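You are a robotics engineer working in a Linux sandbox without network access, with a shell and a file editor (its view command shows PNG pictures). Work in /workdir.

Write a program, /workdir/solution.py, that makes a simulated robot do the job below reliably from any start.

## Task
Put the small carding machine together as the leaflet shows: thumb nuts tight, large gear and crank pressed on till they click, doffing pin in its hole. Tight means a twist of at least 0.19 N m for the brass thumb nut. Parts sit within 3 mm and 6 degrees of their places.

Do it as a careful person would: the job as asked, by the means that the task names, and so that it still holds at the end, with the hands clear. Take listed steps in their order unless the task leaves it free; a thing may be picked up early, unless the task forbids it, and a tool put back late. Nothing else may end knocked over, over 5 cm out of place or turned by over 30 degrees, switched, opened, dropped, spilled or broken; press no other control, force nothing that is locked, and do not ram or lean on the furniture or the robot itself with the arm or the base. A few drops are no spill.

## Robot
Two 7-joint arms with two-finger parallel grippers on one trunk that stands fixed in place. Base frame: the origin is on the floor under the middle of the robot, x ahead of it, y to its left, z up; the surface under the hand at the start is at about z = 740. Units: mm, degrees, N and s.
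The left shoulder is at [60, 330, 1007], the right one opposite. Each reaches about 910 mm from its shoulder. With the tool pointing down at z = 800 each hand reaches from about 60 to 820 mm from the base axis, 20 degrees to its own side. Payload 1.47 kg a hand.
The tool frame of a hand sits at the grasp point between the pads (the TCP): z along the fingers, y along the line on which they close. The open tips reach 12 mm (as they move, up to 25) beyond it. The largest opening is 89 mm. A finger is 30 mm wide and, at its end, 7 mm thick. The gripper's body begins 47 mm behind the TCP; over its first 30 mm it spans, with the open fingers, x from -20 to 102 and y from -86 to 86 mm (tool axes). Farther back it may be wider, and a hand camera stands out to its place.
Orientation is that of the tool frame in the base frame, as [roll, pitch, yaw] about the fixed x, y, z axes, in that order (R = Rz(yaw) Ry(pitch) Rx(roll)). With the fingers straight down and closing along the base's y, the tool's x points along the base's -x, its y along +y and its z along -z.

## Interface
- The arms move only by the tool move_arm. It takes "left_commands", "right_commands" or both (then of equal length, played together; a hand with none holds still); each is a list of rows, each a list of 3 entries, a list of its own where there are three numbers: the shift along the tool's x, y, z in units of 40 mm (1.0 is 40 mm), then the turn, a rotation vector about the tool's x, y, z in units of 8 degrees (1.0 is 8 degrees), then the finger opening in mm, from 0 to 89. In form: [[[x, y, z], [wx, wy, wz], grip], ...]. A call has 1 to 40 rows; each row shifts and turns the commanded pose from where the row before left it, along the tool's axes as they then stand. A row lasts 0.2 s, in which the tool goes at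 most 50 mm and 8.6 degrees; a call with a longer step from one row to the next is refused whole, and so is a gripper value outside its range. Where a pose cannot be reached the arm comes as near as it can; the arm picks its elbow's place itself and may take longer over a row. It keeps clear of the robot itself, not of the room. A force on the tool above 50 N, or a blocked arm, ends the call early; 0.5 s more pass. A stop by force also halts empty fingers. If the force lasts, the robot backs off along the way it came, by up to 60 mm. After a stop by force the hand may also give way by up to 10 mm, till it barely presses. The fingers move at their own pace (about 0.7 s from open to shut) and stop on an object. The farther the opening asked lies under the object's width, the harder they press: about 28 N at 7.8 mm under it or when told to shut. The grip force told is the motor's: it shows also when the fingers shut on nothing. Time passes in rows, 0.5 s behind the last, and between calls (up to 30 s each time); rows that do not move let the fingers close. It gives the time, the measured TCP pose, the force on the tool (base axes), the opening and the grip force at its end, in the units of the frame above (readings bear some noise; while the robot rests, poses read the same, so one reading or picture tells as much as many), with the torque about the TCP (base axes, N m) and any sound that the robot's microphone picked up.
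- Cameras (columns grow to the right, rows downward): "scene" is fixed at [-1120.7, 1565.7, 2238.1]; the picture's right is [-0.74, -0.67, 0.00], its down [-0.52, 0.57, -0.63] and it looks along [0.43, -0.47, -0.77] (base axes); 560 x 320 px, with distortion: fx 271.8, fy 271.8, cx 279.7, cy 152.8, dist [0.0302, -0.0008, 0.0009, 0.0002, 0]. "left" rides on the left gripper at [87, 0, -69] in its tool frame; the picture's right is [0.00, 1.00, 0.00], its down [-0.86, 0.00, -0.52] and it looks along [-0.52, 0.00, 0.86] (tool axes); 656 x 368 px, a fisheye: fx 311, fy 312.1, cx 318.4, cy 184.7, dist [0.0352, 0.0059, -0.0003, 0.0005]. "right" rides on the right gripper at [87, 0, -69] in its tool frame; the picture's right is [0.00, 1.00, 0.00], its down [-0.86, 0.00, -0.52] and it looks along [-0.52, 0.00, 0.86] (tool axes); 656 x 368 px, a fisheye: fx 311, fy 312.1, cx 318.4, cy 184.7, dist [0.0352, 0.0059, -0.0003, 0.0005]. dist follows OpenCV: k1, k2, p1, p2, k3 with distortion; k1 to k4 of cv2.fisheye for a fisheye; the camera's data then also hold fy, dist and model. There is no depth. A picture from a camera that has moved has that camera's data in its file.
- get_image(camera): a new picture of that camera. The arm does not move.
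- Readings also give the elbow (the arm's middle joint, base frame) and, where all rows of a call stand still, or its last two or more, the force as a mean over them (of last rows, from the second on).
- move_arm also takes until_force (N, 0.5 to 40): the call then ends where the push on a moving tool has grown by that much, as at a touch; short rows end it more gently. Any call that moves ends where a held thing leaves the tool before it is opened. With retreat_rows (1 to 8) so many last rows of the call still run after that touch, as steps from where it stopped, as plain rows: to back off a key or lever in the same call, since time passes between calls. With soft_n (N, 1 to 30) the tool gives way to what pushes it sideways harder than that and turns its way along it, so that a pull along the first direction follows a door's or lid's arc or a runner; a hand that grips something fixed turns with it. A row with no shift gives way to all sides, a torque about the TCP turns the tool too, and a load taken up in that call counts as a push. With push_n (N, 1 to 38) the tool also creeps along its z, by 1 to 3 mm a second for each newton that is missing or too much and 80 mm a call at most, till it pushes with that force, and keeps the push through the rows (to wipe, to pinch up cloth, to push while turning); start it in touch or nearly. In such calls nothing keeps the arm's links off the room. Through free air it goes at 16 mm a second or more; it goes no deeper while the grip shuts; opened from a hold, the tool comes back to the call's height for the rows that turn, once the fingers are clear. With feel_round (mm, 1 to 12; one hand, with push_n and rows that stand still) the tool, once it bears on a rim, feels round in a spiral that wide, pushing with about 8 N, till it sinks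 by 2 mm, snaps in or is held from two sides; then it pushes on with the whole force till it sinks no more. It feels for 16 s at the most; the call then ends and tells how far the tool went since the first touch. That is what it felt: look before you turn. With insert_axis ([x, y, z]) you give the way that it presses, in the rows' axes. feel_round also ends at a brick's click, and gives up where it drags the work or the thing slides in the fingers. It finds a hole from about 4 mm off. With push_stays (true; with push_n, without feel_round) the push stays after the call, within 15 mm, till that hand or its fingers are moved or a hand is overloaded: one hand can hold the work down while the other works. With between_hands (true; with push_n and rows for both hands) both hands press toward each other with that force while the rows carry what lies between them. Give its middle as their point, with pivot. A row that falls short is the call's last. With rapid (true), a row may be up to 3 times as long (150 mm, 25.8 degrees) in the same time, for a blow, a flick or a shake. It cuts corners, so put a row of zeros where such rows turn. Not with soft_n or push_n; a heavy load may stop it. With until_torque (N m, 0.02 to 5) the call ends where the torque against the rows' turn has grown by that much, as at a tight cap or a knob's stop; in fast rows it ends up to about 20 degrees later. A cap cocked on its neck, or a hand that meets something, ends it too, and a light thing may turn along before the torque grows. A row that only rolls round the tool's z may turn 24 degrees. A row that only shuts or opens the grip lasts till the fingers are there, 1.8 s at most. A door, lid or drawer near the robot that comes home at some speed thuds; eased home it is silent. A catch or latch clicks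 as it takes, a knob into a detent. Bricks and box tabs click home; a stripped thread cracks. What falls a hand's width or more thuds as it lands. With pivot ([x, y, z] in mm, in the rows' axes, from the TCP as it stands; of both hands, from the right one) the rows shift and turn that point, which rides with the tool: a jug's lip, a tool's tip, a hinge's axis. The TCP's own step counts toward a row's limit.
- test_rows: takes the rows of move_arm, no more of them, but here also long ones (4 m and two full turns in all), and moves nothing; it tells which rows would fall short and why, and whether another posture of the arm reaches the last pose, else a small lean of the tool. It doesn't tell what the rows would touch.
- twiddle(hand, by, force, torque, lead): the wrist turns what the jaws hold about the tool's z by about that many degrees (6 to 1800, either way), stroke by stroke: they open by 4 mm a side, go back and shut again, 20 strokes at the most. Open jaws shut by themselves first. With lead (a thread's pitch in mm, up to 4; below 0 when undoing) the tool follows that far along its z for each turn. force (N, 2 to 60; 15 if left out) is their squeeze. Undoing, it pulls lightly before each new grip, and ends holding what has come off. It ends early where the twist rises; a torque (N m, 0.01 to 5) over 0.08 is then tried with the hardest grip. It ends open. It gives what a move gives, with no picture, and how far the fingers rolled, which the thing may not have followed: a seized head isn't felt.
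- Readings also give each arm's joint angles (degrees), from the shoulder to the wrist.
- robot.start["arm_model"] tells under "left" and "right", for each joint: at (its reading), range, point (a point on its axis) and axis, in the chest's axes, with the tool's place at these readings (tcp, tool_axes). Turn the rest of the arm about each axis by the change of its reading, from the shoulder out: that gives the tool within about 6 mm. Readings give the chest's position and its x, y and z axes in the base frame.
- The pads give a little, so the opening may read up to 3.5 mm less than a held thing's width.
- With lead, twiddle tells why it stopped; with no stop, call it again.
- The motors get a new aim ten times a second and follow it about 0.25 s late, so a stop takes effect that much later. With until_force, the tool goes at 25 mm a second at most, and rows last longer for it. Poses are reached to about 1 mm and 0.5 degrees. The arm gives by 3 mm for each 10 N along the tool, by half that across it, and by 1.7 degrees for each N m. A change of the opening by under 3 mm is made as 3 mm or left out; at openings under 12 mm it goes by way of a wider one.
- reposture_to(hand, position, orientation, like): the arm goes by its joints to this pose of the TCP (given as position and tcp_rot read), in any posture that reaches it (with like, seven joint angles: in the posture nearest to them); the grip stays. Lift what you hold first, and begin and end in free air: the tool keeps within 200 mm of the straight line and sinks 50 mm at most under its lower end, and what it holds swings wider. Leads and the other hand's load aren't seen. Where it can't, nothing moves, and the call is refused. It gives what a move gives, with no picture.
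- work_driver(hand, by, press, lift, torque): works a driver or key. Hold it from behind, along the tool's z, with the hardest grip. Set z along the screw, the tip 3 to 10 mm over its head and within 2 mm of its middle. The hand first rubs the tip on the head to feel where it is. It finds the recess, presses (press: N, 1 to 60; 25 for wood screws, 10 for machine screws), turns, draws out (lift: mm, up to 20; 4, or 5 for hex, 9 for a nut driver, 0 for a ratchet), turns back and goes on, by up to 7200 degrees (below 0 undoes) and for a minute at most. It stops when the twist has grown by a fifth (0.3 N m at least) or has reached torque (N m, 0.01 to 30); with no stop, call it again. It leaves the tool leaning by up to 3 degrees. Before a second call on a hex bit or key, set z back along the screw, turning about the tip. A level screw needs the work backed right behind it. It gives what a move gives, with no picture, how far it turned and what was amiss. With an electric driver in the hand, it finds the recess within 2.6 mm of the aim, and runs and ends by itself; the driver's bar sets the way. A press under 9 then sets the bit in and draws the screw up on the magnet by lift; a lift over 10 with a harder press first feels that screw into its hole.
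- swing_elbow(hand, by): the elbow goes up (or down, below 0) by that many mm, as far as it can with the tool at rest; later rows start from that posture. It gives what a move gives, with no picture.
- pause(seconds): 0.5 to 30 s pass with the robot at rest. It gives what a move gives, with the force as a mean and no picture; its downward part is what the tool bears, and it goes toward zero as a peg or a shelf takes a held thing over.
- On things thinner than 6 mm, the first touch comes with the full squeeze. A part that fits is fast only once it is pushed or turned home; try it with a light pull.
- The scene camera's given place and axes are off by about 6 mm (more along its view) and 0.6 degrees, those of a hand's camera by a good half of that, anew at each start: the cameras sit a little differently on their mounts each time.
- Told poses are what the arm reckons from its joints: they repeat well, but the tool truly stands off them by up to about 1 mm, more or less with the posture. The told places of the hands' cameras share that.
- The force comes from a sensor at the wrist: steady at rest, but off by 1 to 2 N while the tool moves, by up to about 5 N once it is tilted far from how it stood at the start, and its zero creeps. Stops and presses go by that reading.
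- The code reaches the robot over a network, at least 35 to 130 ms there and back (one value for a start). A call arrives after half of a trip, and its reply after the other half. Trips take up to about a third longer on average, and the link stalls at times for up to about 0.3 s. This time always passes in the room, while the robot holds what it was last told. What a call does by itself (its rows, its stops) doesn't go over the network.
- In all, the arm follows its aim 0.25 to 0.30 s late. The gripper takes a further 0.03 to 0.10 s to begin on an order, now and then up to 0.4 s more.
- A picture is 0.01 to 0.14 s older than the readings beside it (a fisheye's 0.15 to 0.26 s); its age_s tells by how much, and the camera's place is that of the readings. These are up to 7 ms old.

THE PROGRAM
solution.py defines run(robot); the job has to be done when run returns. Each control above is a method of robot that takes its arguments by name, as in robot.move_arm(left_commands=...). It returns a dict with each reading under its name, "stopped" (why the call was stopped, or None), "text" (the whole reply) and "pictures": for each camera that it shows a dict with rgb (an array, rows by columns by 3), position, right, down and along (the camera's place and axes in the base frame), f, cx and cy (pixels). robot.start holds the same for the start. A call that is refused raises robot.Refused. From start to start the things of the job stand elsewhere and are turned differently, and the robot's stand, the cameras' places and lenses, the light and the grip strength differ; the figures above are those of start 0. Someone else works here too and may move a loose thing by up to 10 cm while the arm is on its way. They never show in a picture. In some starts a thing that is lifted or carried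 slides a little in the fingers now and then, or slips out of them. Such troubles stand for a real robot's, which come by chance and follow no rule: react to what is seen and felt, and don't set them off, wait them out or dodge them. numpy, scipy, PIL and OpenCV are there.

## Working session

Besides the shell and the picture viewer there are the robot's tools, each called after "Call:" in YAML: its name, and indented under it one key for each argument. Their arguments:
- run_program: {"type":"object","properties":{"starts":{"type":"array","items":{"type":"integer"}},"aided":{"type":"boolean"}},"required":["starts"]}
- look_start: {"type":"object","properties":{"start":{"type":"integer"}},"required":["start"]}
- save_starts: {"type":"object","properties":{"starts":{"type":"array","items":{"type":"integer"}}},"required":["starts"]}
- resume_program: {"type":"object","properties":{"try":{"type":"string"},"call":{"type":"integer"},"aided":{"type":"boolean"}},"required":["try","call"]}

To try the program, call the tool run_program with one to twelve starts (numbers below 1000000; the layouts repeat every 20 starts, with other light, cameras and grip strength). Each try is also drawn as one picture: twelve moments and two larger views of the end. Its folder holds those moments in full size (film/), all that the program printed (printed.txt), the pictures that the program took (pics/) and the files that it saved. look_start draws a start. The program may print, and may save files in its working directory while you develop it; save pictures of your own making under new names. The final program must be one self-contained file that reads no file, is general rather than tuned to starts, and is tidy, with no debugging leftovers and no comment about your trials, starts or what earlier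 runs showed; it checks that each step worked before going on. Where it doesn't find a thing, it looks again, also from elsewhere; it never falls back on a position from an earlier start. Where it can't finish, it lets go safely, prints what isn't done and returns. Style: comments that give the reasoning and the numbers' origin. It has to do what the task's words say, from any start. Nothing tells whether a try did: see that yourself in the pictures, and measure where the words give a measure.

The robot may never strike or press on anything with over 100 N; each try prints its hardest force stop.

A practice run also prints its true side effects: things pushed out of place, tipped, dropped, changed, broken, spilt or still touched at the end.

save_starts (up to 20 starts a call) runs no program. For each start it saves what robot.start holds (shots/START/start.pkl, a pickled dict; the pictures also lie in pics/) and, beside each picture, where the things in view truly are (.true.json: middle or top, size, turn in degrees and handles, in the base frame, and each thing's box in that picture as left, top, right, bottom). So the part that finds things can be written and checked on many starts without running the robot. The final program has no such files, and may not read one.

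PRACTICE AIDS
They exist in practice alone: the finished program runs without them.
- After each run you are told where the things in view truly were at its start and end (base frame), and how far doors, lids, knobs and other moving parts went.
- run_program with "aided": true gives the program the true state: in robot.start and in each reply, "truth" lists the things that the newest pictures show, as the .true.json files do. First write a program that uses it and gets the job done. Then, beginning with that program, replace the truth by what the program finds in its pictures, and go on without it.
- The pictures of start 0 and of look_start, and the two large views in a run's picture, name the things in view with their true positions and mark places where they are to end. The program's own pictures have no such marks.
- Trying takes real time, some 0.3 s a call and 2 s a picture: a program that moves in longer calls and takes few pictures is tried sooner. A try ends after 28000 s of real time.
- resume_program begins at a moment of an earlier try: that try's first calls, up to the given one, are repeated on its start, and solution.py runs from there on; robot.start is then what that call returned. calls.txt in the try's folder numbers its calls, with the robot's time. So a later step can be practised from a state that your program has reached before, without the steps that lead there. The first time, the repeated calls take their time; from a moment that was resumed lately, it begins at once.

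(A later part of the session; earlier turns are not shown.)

View /workdir/tmp/a.png

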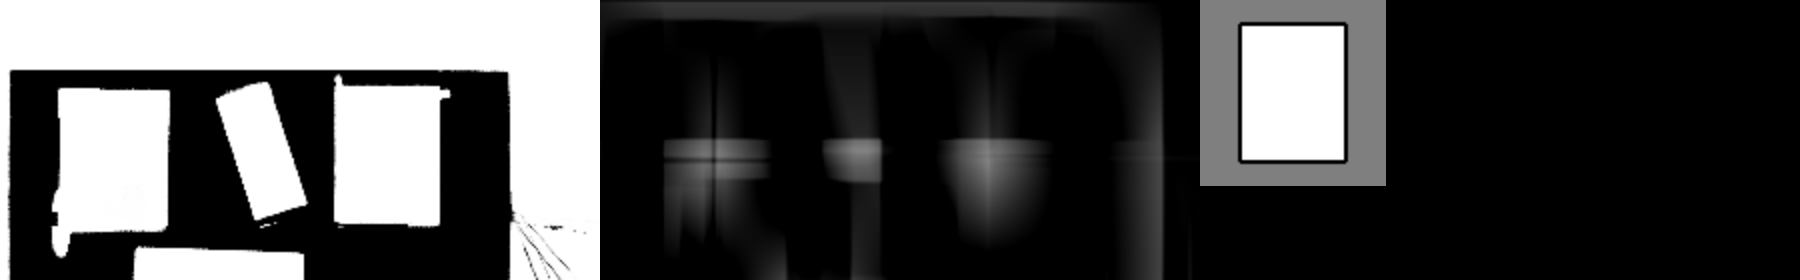

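```bash
cd /workdir && ls -la . src dev tmp && wc -l src/* dev/*
```

```text
.:
total 80
drwxr-xr-x  9 agent agent  4096 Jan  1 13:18 .
drwxr-xr-x 22 root  root   4096 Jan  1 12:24 ..
drwxr-xr-x  2 agent agent  4096 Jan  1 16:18 dev
drwxr-xr-x  2 agent agent  4096 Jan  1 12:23 pics
drwxr-xr-x 39 agent agent  4096 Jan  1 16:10 runs
drwxr-xr-x 22 agent agent  4096 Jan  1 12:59 shots
-rw-r--r--  1 agent agent 33283 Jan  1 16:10 solution.py
drwxr-xr-x  2 agent agent  4096 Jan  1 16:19 src
drwxr-xr-x  3 agent agent  4096 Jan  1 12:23 start0
drwxr-xr-x  2 agent agent  4096 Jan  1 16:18 tmp

dev:
total 92
drwxr-xr-x 2 agent agent 4096 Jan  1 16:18 .
drwxr-xr-x 9 agent agent 4096 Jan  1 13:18 ..
-rw-r--r-- 1 agent agent 3284 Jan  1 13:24 armx.py
-rw-r--r-- 1 agent agent 2296 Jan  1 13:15 ba.py
-rw-r--r-- 1 agent agent 2356 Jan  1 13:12 base.py
-rw-r--r-- 1 agent agent  689 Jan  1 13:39 build.py
-rw-r--r-- 1 agent agent 1456 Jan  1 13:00 cam.py
-rw-r--r-- 1 agent agent 3708 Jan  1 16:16 debug.py
-rw-r--r-- 1 agent agent 1569 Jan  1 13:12 e1.py
-rw-r--r-- 1 agent agent 1181 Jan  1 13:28 e2.py
-rw-r--r-- 1 agent agent 1447 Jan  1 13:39 e3.py
-rw-r--r-- 1 agent agent 1277 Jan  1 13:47 e4.py
-rw-r--r-- 1 agent agent 1015 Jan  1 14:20 e5.py
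-rw-r--r-- 1 agent agent 2191 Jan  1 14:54 e6.py
-rw-r--r-- 1 agent agent 1530 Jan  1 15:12 e7.py
-rw-r--r-- 1 agent agent 2338 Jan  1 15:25 e8.py
-rw-r--r-- 1 agent agent 6477 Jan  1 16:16 lib.py
-rwxr-xr-x 1 agent agent  246 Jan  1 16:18 par.sh
-rw-r--r-- 1 agent agent 1207 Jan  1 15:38 s1.py
-rw-r--r-- 1 agent agent 1176 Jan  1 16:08 s2.py
-rw-r--r-- 1 agent agent 4602 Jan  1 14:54 x.py

src:
total 60
drwxr-xr-x 2 agent agent  4096 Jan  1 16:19 .
drwxr-xr-x 9 agent agent  4096 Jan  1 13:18 ..
-rw-r--r-- 1 agent agent  2548 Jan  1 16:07 10_geometry.py
-rw-r--r-- 1 agent agent  8099 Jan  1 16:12 20_shapes.py
-rw-r--r-- 1 agent agent  2769 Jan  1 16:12 25_parts.py
-rw-r--r-- 1 agent agent  2796 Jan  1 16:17 27_kinds.py
-rw-r--r-- 1 agent agent 12523 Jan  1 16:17 30_pictures.py
-rw-r--r-- 1 agent agent  4299 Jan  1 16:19 35_search.py
-rw-r--r-- 1 agent agent  6330 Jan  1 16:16 50_arm.py

tmp:
total 53964
drwxr-xr-x 2 agent agent     4096 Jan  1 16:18 .
drwxr-xr-x 9 agent agent     4096 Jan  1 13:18 ..
-rw-r--r-- 1 agent agent   107895 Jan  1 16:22 a.png
-rw-r--r-- 1 agent agent  3190192 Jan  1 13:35 b.png
-rw-r--r-- 1 agent agent  3035852 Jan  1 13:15 c.png
-rw-r--r-- 1 agent agent    66189 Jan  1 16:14 cal.pkl
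-rw-r--r-- 1 agent agent      791 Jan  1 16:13 cal.py
-rw-r--r-- 1 agent agent  7245163 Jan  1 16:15 col.pkl
-rw-r--r-- 1 agent agent     3424 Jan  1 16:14 col.py
-rw-r--r-- 1 agent agent      976 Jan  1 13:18 f1.py
-rw-r--r-- 1 agent agent     1948 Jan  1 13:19 f2.py
-rw-r--r-- 1 agent agent     2515 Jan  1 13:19 f3.py
-rw-r--r-- 1 agent agent     3901 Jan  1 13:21 f4.py
-rw-r--r-- 1 agent agent      915 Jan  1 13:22 f5.py
-rw-r--r-- 1 agent agent      521 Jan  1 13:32 f6.py
-rw-r--r-- 1 agent agent      440 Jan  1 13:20 fm.pkl
-rw-r--r-- 1 agent agent      977 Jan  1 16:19 g.py
-rw-r--r-- 1 agent agent  3097130 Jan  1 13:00 m0.png
-rw-r--r-- 1 agent agent  3105164 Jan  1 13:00 m1.png
-rw-r--r-- 1 agent agent      491 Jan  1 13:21 m14.pkl
-rw-r--r-- 1 agent agent  3059942 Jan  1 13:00 m2.png
-rw-r--r-- 1 agent agent  3103458 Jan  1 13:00 m3.png
-rw-r--r-- 1 agent agent  3048239 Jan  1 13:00 m4.png
-rw-r--r-- 1 agent agent      842 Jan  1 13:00 mont.py
-rw-r--r-- 1 agent agent      911 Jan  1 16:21 o1
-rw-r--r-- 1 agent agent      924 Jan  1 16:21 o2
-rw-r--r-- 1 agent agent 26098029 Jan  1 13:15 s14.pkl
-rw-r--r-- 1 agent agent     1425 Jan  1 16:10 s3.py
-rw-r--r-- 1 agent agent      220 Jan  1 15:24 v.py
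  105 src/10_geometry.py
  166 src/20_shapes.py
   38 src/25_parts.py
   54 src/27_kinds.py
  237 src/30_pictures.py
   77 src/35_search.py
  128 src/50_arm.py
   57 dev/armx.py
   40 dev/ba.py
   43 dev/base.py
   13 dev/build.py
   27 dev/cam.py
   46 dev/debug.py
   26 dev/e1.py
   20 dev/e2.py
   22 dev/e3.py
   15 dev/e4.py
   14 dev/e5.py
   26 dev/e6.py
   20 dev/e7.py
   31 dev/e8.py
  101 dev/lib.py
    4 dev/par.sh
   22 dev/s1.py
   22 dev/s2.py
   62 dev/x.py
 1416 total
```

```bash
cd /workdir && cat src/10_geometry.py src/20_shapes.py
```

```text
import collections
import functools
import itertools

import cv2
import numpy as np
from scipy.spatial.transform import Rotation

# ----------------------------------------------------------------------------
# Poses are 4 x 4 matrices in mm; angles are in degrees.
# ----------------------------------------------------------------------------

X, Y, Z = np.eye(3)
TABLE = 740.0


def pose(place=(0, 0, 0), axes=None):
    T = np.eye(4)
    T[:3, 3] = place
    if axes is not None:
        T[:3, :3] = axes
    return T


def shift(x=0.0, y=0.0, z=0.0):
    return pose((x, y, z))


def turn(axis, angle):
    return pose(axes=cv2.Rodrigues(np.radians(angle) * np.asarray(axis, float))[0])


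def inverse(T):
    return pose(-T[:3, :3].T @ T[:3, 3], T[:3, :3].T)


def apply(T, points):
    return np.asarray(points, float) @ T[:3, :3].T + T[:3, 3]


def unit(v):
    v = np.asarray(v, float)
    return v / (np.linalg.norm(v, axis=-1, keepdims=True) + 1e-12)


def moved(T, by):
    """T displaced by a vector in the base frame."""
    return pose(T[:3, 3] + by, T[:3, :3])


def nudge(x):
    """The pose of a shift x[:3] and a rotation vector x[3:]."""
    return pose(x[:3], cv2.Rodrigues(np.radians(np.asarray(x[3:6], float)))[0])


def rotation_vector(T):
    return Rotation.from_matrix(T[:3, :3]).as_rotvec(degrees=True)


def gap(A, B):
    """Distance and angle between two poses."""
    return np.linalg.norm(A[:3, 3] - B[:3, 3]), np.linalg.norm(rotation_vector(inverse(A) @ B))


def angle_between(a, b):
    return np.degrees(np.arccos(np.clip(unit(a) @ unit(b), -1, 1)))


def angle_about(axis, a, b):
    """The turn about axis that takes a to b."""
    return np.degrees(np.arctan2(np.cross(a, b) @ axis, a @ b - (a @ axis) * (b @ axis)))


def between(A, B, share):
    return pose(A[:3, 3] + (B - A)[:3, 3] * share, (A @ turn(rotation_vector(inverse(A) @ B), share))[:3, :3])


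def heading(v):
    return np.degrees(np.arctan2(v[1], v[0]))


def wrap(angle):
    return (angle + 180) % 360 - 180


def swing(a, b):
    """The smallest turn that takes direction a to direction b."""
    axis = np.cross(a, b)
    if np.linalg.norm(axis) < 1e-9:
        axis = np.cross(a, X if abs(unit(a)[0]) < 0.9 else Y)
    return turn(unit(axis), angle_between(a, b))


def standing(x, y, z, yaw=0.0):
    return shift(x, y, z) @ turn(Z, yaw)


DOWN = turn(Y, 180)


def down(x, y, z, yaw=0.0):
    """A tool pose with the fingers down, closing along y turned by yaw; the camera looks along yaw."""
    return standing(x, y, z, yaw) @ DOWN


# ----------------------------------------------------------------------------
# Shapes: unions of boxes and of rods along z. They give the edges that are
# matched in pictures, tell what hides what, and keep the hands off things.
# ----------------------------------------------------------------------------

class Shape:
    def __init__(self, boxes=(), rods=(), holes=(), step=2.5):
        """boxes: (x0, x1, y0, y1, z0, z1); rods: (x, y, radius, z0, z1);
        holes: (x, y, radius, z) of their mouths; step: between the points on edges."""
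        self.boxes = np.sort(np.array(boxes, float).reshape(-1, 3, 2), axis=2)
        self.rods = np.array(rods, float).reshape(-1, 5)
        self.holes = np.array(holes, float).reshape(-1, 4)
        self.step = step
        around = [[(x - r, x + r), (y - r, y + r), (z0, z1)] for x, y, r, z0, z1 in self.rods]
        self.bounds = np.concatenate([self.boxes, np.array(around).reshape(-1, 3, 2)])
        self.low, self.high = self.bounds[..., 0].min(0), self.bounds[..., 1].max(0)
        self.middle = (self.low + self.high) / 2
        self.radius = np.linalg.norm(self.high - self.low) / 2
        self.corners = np.array([c for bound in self.bounds for c in itertools.product(*bound)])

    def _along(self, a, b):
        n = max(2, int(np.linalg.norm(np.subtract(b, a)) / self.step + 0.37))
        return np.asarray(a, float) + (np.arange(n)[:, None] + 0.5) / n * np.subtract(b, a)

    def _ring(self, x, y, r, z):
        n = max(12, int(2 * np.pi * r / self.step))
        t = np.arange(n) * 2 * np.pi / n
        out = np.stack([np.cos(t), np.sin(t), 0 * t], 1)
        return out * r + (x, y, z), out

    def edges(self):
        found = []

        def add_if_creased(points, u, v):
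            # At a crease, one or three of the four quadrants round the edge are solid.
            solid = sum(self.distance(points + 0.2 * (i * u + j * v)) < 0 for i in (-1, 1) for j in (-1, 1))
            found.append(np.hstack([points, np.cross(u, v) + 0 * points])[solid % 2 == 1])

        for box in self.boxes:
            for k in range(3):
                u, v = (k + 1) % 3, (k + 2) % 3
                for at_u, at_v in itertools.product(box[u], box[v]):
                    ends = np.zeros((2, 3))
                    ends[:, k], ends[:, u], ends[:, v] = box[k], at_u, at_v
                    add_if_creased(self._along(*ends), np.eye(3)[u], np.eye(3)[v])
        for x, y, r, z0, z1 in self.rods:
            for z in (z0, z1):
                add_if_creased(*self._ring(x, y, r, z), Z)
        for hole in self.holes:
            points, out = self._ring(*hole)
            found.append(np.hstack([points, np.cross(Z, out)]))
        return np.concatenate(found)

    def skin(self):
        """Points all over the surface, some 4 mm apart."""
        def spread(a, b):
            return np.linspace(a, b, int((b - a) / 4 + 0.37) + 2)
        points = [np.stack(np.meshgrid(*[spread(*side) for side in box]), -1).reshape(-1, 3) for box in self.boxes]
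        for x, y, r, z0, z1 in self.rods:
            for z in spread(z0, z1):
                for radius in (spread(0, r) if z in (z0, z1) else [r]):
                    t = np.linspace(0, 2 * np.pi, int(radius * np.pi / 2) + 7)[1:]
                    points.append(np.stack([x + radius * np.cos(t), y + radius * np.sin(t), z + 0 * t], 1))
        points = np.concatenate(points)
        return points[self.distance(points) > -0.1]

    def distance(self, points):
        """Distance of points from the surface; below zero inside."""
        nearest = np.full(len(points), np.inf)
        beyond = [np.maximum(box[:, 0] - points, points - box[:, 1]) for box in self.boxes]
        for x, y, r, z0, z1 in self.rods:
            beyond.append(np.stack([np.hypot(points[:, 0] - x, points[:, 1] - y) - r,
                                    np.maximum(z0 - points[:, 2], points[:, 2] - z1)], 1))
        for d in beyond:
            nearest = np.minimum(nearest, np.linalg.norm(np.maximum(d, 0), axis=1) + np.minimum(d.max(1), 0))
        return nearest

    def hides(self, points, eye, grow=-0.15):
        """Which points lie behind this shape (grown by so much), as seen from eye."""
        hidden = np.zeros(len(points), bool)
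        d = eye - points
        d[np.abs(d) < 1e-9] = 1e-9
        for box in self.boxes:
            a, b = (box[:, 0] - grow - points) / d, (box[:, 1] + grow - points) / d
            hidden |= np.maximum(np.minimum(a, b).max(1), 0) < np.minimum(np.maximum(a, b).min(1), 1)
        flat = (d[:, :2] ** 2).sum(1)
        for x, y, r, z0, z1 in self.rods:
            p = points[:, :2] - (x, y)
            mid = -(p * d[:, :2]).sum(1) / flat
            half = np.sqrt(np.maximum(mid ** 2 - ((p ** 2).sum(1) - (r + grow) ** 2) / flat, 0))
            a, b = (z0 - grow - points[:, 2]) / d[:, 2], (z1 + grow - points[:, 2]) / d[:, 2]
            hidden |= (np.maximum(np.maximum(np.minimum(a, b), mid - half), 0)
                       < np.minimum(np.minimum(np.maximum(a, b), mid + half), 1))
        return hidden

    def outline(self, eye):
        """Rows of (point, direction) along all edges and all rods' sides, as seen from eye."""
        found = [self.edges]
        for x, y, r, z0, z1 in self.rods:
            far = np.hypot(eye[0] - x, eye[1] - y)
            if far > 1.5 * r:
                toward = np.array([eye[0] - x, eye[1] - y, 0]) / far
                for side in (-1, 1):
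                    out = toward * r / far + side * np.cross(Z, toward) * np.sqrt(1 - (r / far) ** 2)
                    points = self._along((x, y, z0), (x, y, z1)) + r * out
                    found.append(np.hstack([points, Z + 0 * points]))
        return np.concatenate(found)


def mirrored(boxes, axis):
    """The boxes and their mirror images along one axis."""
    sign = np.ones(6)
    sign[2 * axis:2 * axis + 2] = -1
    return [*boxes, *(np.array(box) * sign for box in boxes)]


def finger_tip(width):
    """How far the tips reach beyond the TCP. They swing on links 55 mm long, which gives the
    12 mm at the full opening and the 25 mm at most that the robot's data name."""
    return np.sqrt(55 ** 2 - (width / 2 - 9) ** 2) - 30


@functools.lru_cache(maxsize=None)
def hand_shape(width, whole=True):
    """The hand in the tool frame at a given opening, measured with the other hand's camera.
    Unless whole, only what its own camera can see: fingers, links (as steps) and palm."""
    tip, inner = finger_tip(width), width / 2
    finger = [(-15, 15, inner, inner + 7, tip - 44, tip), (-10, 10, inner, inner + 14, tip - 44, tip - 8),
              (-16, 16, inner, inner + 16, -50, tip - 42)]
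    joint, knuckle = np.array([inner + 16, tip - 42]), np.array([55 + 0.36 * width, -35 - 0.38 * width])
    for k in (1, 2, 3):
        out, back = joint + (knuckle - joint) * (k / 3, (k - 0.8) / 3)
        finger.append((-12, 12, inner, out, -80, back))
    body = [(-22, 22, -52, 52, -80, -47)]
    if whole:
        body += [(-37, 37, -52, 52, -160, -70), (72, 112, -18, 18, -105, -66), (37, 90, -8, 8, -135, -90),
                 (-60, -30, -20, 20, -130, -78), (-50, 50, -50, 50, -290, -160)]
    return Shape(mirrored(finger, 1) + body)


class Thing:
    def __init__(self, name, shape, T):
        self.name, self.shape, self.T = name, shape, T

    @property
    def middle(self):
        return apply(self.T, self.shape.middle)

    @property
    def top(self):
        return apply(self.T, self.shape.skin)[:, 2].max()


def clearance(shape, T, things, enough=10.0):
    """The least distance between a shape at T and the things, up to enough."""
    least, back = enough, inverse(T)
    for thing in things:
        if shape.distance(apply(back, [thing.middle]))[0] < thing.shape.radius + least:
            points = apply(back @ thing.T, thing.shape.skin)
            points = points[((points > shape.low - least) & (points < shape.high + least)).all(1)]
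            least = min(least, shape.distance(points).min(initial=least))
    return least
```

```bash
cd /workdir && cat src/25_parts.py src/27_kinds.py
```

```text
# ----------------------------------------------------------------------------
# The kit, measured from pictures. The frame's x runs from the pan's end to the
# drum's, the gears go on its -y side, and its z starts at the table. Round
# parts have their axis along z; the others have their origin under their middle.
# ----------------------------------------------------------------------------

WALL_Y, WALL_TOP, ROLLER_X, DRUM_X, SHAFT_Z = 61.0, 84.3, -19.0, 60.0, 78.0
STUDS_X, STUD_TOP, PIN_X, RAIL_TOP = (-99.0, 140.0), 105.3, -143.0, 96.3

FRAME = Shape(
    mirrored([(-159.7, 159.7, 52, 69.8, 0, 62.2), (-159.7, -31.5, 52, 69.8, 62.2, WALL_TOP),
              (-6.4, 47.4, 52, 69.8, 62.2, WALL_TOP), (72.5, 159.7, 52, 69.8, 62.2, WALL_TOP)], 1)
    + [(-159.7, -147, -52, 52, 8.6, 60.3), (-147, -135, -52, 52, 8.6, 50.2), (-60, -47, -52, 52, 25, 50.2),
       (-47, -43, -52, 52, 25, 53.3), (138, 158, -52, 52, 8.6, 35.3), (-159.7, 159.7, -52, 52, 6, 8.6)],
    [(x, y, 2.5, WALL_TOP, STUD_TOP) for x in STUDS_X for y in (-WALL_Y, WALL_Y)],
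    [(PIN_X, WALL_Y, 2.8, WALL_TOP)], step=6)
TRAY = Shape([(-170, 170, -130, 130, 0, 6)] + mirrored([(166, 170, -130, 130, 6, 12.5)], 0)
             + mirrored([(-170, 170, 126, 130, 6, 12.5)], 1), step=10)
RACK = Shape([(-12, 12, -51, 51, 0, 24.4)], step=4)
BLOCK = Shape([(-12, 12, -12.4, 12.4, 0, 9.3)] + mirrored(mirrored(
    [(6, 12, 0, 12.4, 9.3, 22), (12, 15.9, 9.5, 12.4, 0, 22)], 1), 0), step=2)
PAN = Shape([(-49, 49, -50.8, 50.8, 0, 2.8), (-49, -46.2, -50.8, 50.8, 2.8, 42)]
            + mirrored([(-46.2, 30, 49, 50.8, 2.8, 14.2)], 1), step=4)
ROLLER = Shape(rods=[(0, 0, 18, -45, 45), (0, 0, 4.4, -79, 75), (0, 0, 3.8, 75, 93)], step=3)
DRUM = Shape(rods=[(0, 0, 49.5, -45, 45), (0, 0, 4.4, -79, 75), (0, 0, 3.8, 75, 108)], step=4)
RAIL = Shape([(-131, 131, -8.8, 8.8, 0, 12)], holes=[
    (s * x, 0, r, z) for s in (-1, 1) for x, r in ((119.5, 3.5), (39.5, 4.2)) for z in (0, 12)], step=4)
NUT = Shape(rods=[(0, 0, 12.5, 6.6, 18), (0, 0, 7.2, 0, 6.6)], holes=[(0, 0, 3.2, 0), (0, 0, 3.2, 18)], step=2)
SMALL_GEAR = Shape(rods=[(0, 0, 19.4, 0, 8), (0, 0, 10.6, 8, 17.8)], holes=[(0, 0, 4, 0), (0, 0, 4, 17.8)], step=2)
LARGE_GEAR = Shape(rods=[(0, 0, 60.4, 0, 8), (0, 0, 12.7, 8, 27.7)], holes=[(0, 0, 4, 0), (0, 0, 4, 27.7)], step=3)
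CRANK = Shape([(0, 60, -7.1, 7.1, 0, 6)], [(0, 0, 11.8, 0, 15.8), (52, 0, 8, 10, 55)],
              [(0, 0, 4, 0), (0, 0, 4, 15.8)], step=2)
POST = Shape(rods=[(0, 0, 6.9, 10.5, 60), (0, 0, 3.4, 0, 70)], step=2)
BRUSH = Shape([(-11, 11, -74, 74, 13, 26), (-7, 7, -45, 45, 0, 13)],
              holes=[(0, y, 4.5, z) for y in (-WALL_Y, WALL_Y) for z in (13, 26)], step=3)
PIN = Shape(rods=[(0, 0, 2.5, 0, 58), (0, 0, 6.7, 58, 80), (0, 0, 8.3, 80, 118)], step=2.5)


# A surface's ranges of hue (degrees: 0 is red, 90 yellow), saturation and lightness (natural logs
# of channel ratios), after the cast of camera and light is taken out by the table's colour.
Paint = collections.namedtuple("Paint", "hue saturation lightness")
ANY_HUE = (-180, 180)
GREEN = Paint((115, 150), (0.08, 0.2), (-0.6, 0.4))
BRONZE = Paint((45, 63), (0.4, 1.7), (-1.3, 0.4))
BRASS = Paint((69, 95), (0.25, 1.5), (-0.9, 1))
WOOD = Paint((50, 65), (0.25, 0.9), (-0.9, 0.5))
BROWN = Paint((30, 46), (0.18, 0.55), (-1.2, 0.1))
ORANGE = Paint((38, 62), (0.7, 2.2), (-1.3, 0.4))
RUST = Paint((29, 39), (0.4, 0.85), (-0.9, 0.2))
RED = Paint((10, 26), (0.45, 1.3), (-1.3, 0.3))
WHITE = Paint(ANY_HUE, (0, 0.1), (0.3, 2))
SLATE = Paint(ANY_HUE, (0, 0.08), (-1, -0.27))
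BLACK = Paint(ANY_HUE, (0, 0.4), (-2.5, -0.8))


class Kind:
    """A kind of thing: its shape, the paint it is sought by and the part of it that bears this paint,
    the ways it can lie (the usual one first), and the turn about its z after which it looks the same
    (0 if it is round)."""

    def __init__(self, name, shape, paint=None, rests=(), period=360, painted=None):
        self.name, self.shape, self.paint, self.period = name, shape, paint, period
        self.painted = painted or shape
        self.rests = [moved(R, -Z * apply(R, shape.skin)[:, 2].min()) for R in rests or [np.eye(4)]]
        self.twins = [turn(Z, angle) for angle in range(0, 360, period or 15)]

    def deviation(self, A, B):
        """Distance and angle between two poses, leaving out turns that change nothing."""
        distance = np.linalg.norm(apply(A, self.shape.middle) - apply(B, self.shape.middle))
        return distance, min(gap(A @ S, B)[1] for S in self.twins) if self.period else angle_between(A[:3, 2], B[:3, 2])


def tipped(*angles):
    return [turn(X, angle) for angle in angles]


KINDS = {kind.name: kind for kind in [
    Kind("tray", TRAY, period=180),
    Kind("frame", FRAME),
    Kind("drum", DRUM, RUST, tipped(90), 0, Shape(rods=DRUM.rods[:1])),
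    Kind("large gear", LARGE_GEAR, ORANGE, tipped(0, 155), 0),
    Kind("small gear", SMALL_GEAR, ORANGE, tipped(0, 180, 132, 25), 0),
    Kind("roller", ROLLER, SLATE, tipped(90), 0, Shape(rods=ROLLER.rods[:1])),
    Kind("crank", CRANK, WOOD, tipped(0, 90, -90), painted=Shape(rods=CRANK.rods[1:])),
    Kind("pan", PAN, WHITE),
    Kind("brush", BRUSH, WHITE, tipped(0, 180, 90), 180),
    Kind("rail", RAIL, BROWN, tipped(0, 90), 180),
    Kind("pin", PIN, RED, tipped(0, 90), 0, Shape(rods=PIN.rods[1:])),
    Kind("post", POST, BLACK, tipped(0, 90), 0, Shape(rods=POST.rods[:1])),
    Kind("rack", RACK, WOOD, period=180),
    Kind("nut", NUT, BRASS, tipped(0, 25, 50, 180), 0),
    Kind("block", BLOCK, BRONZE, tipped(0, 90, 180) + [turn(Y, 90)], 180)]}
```

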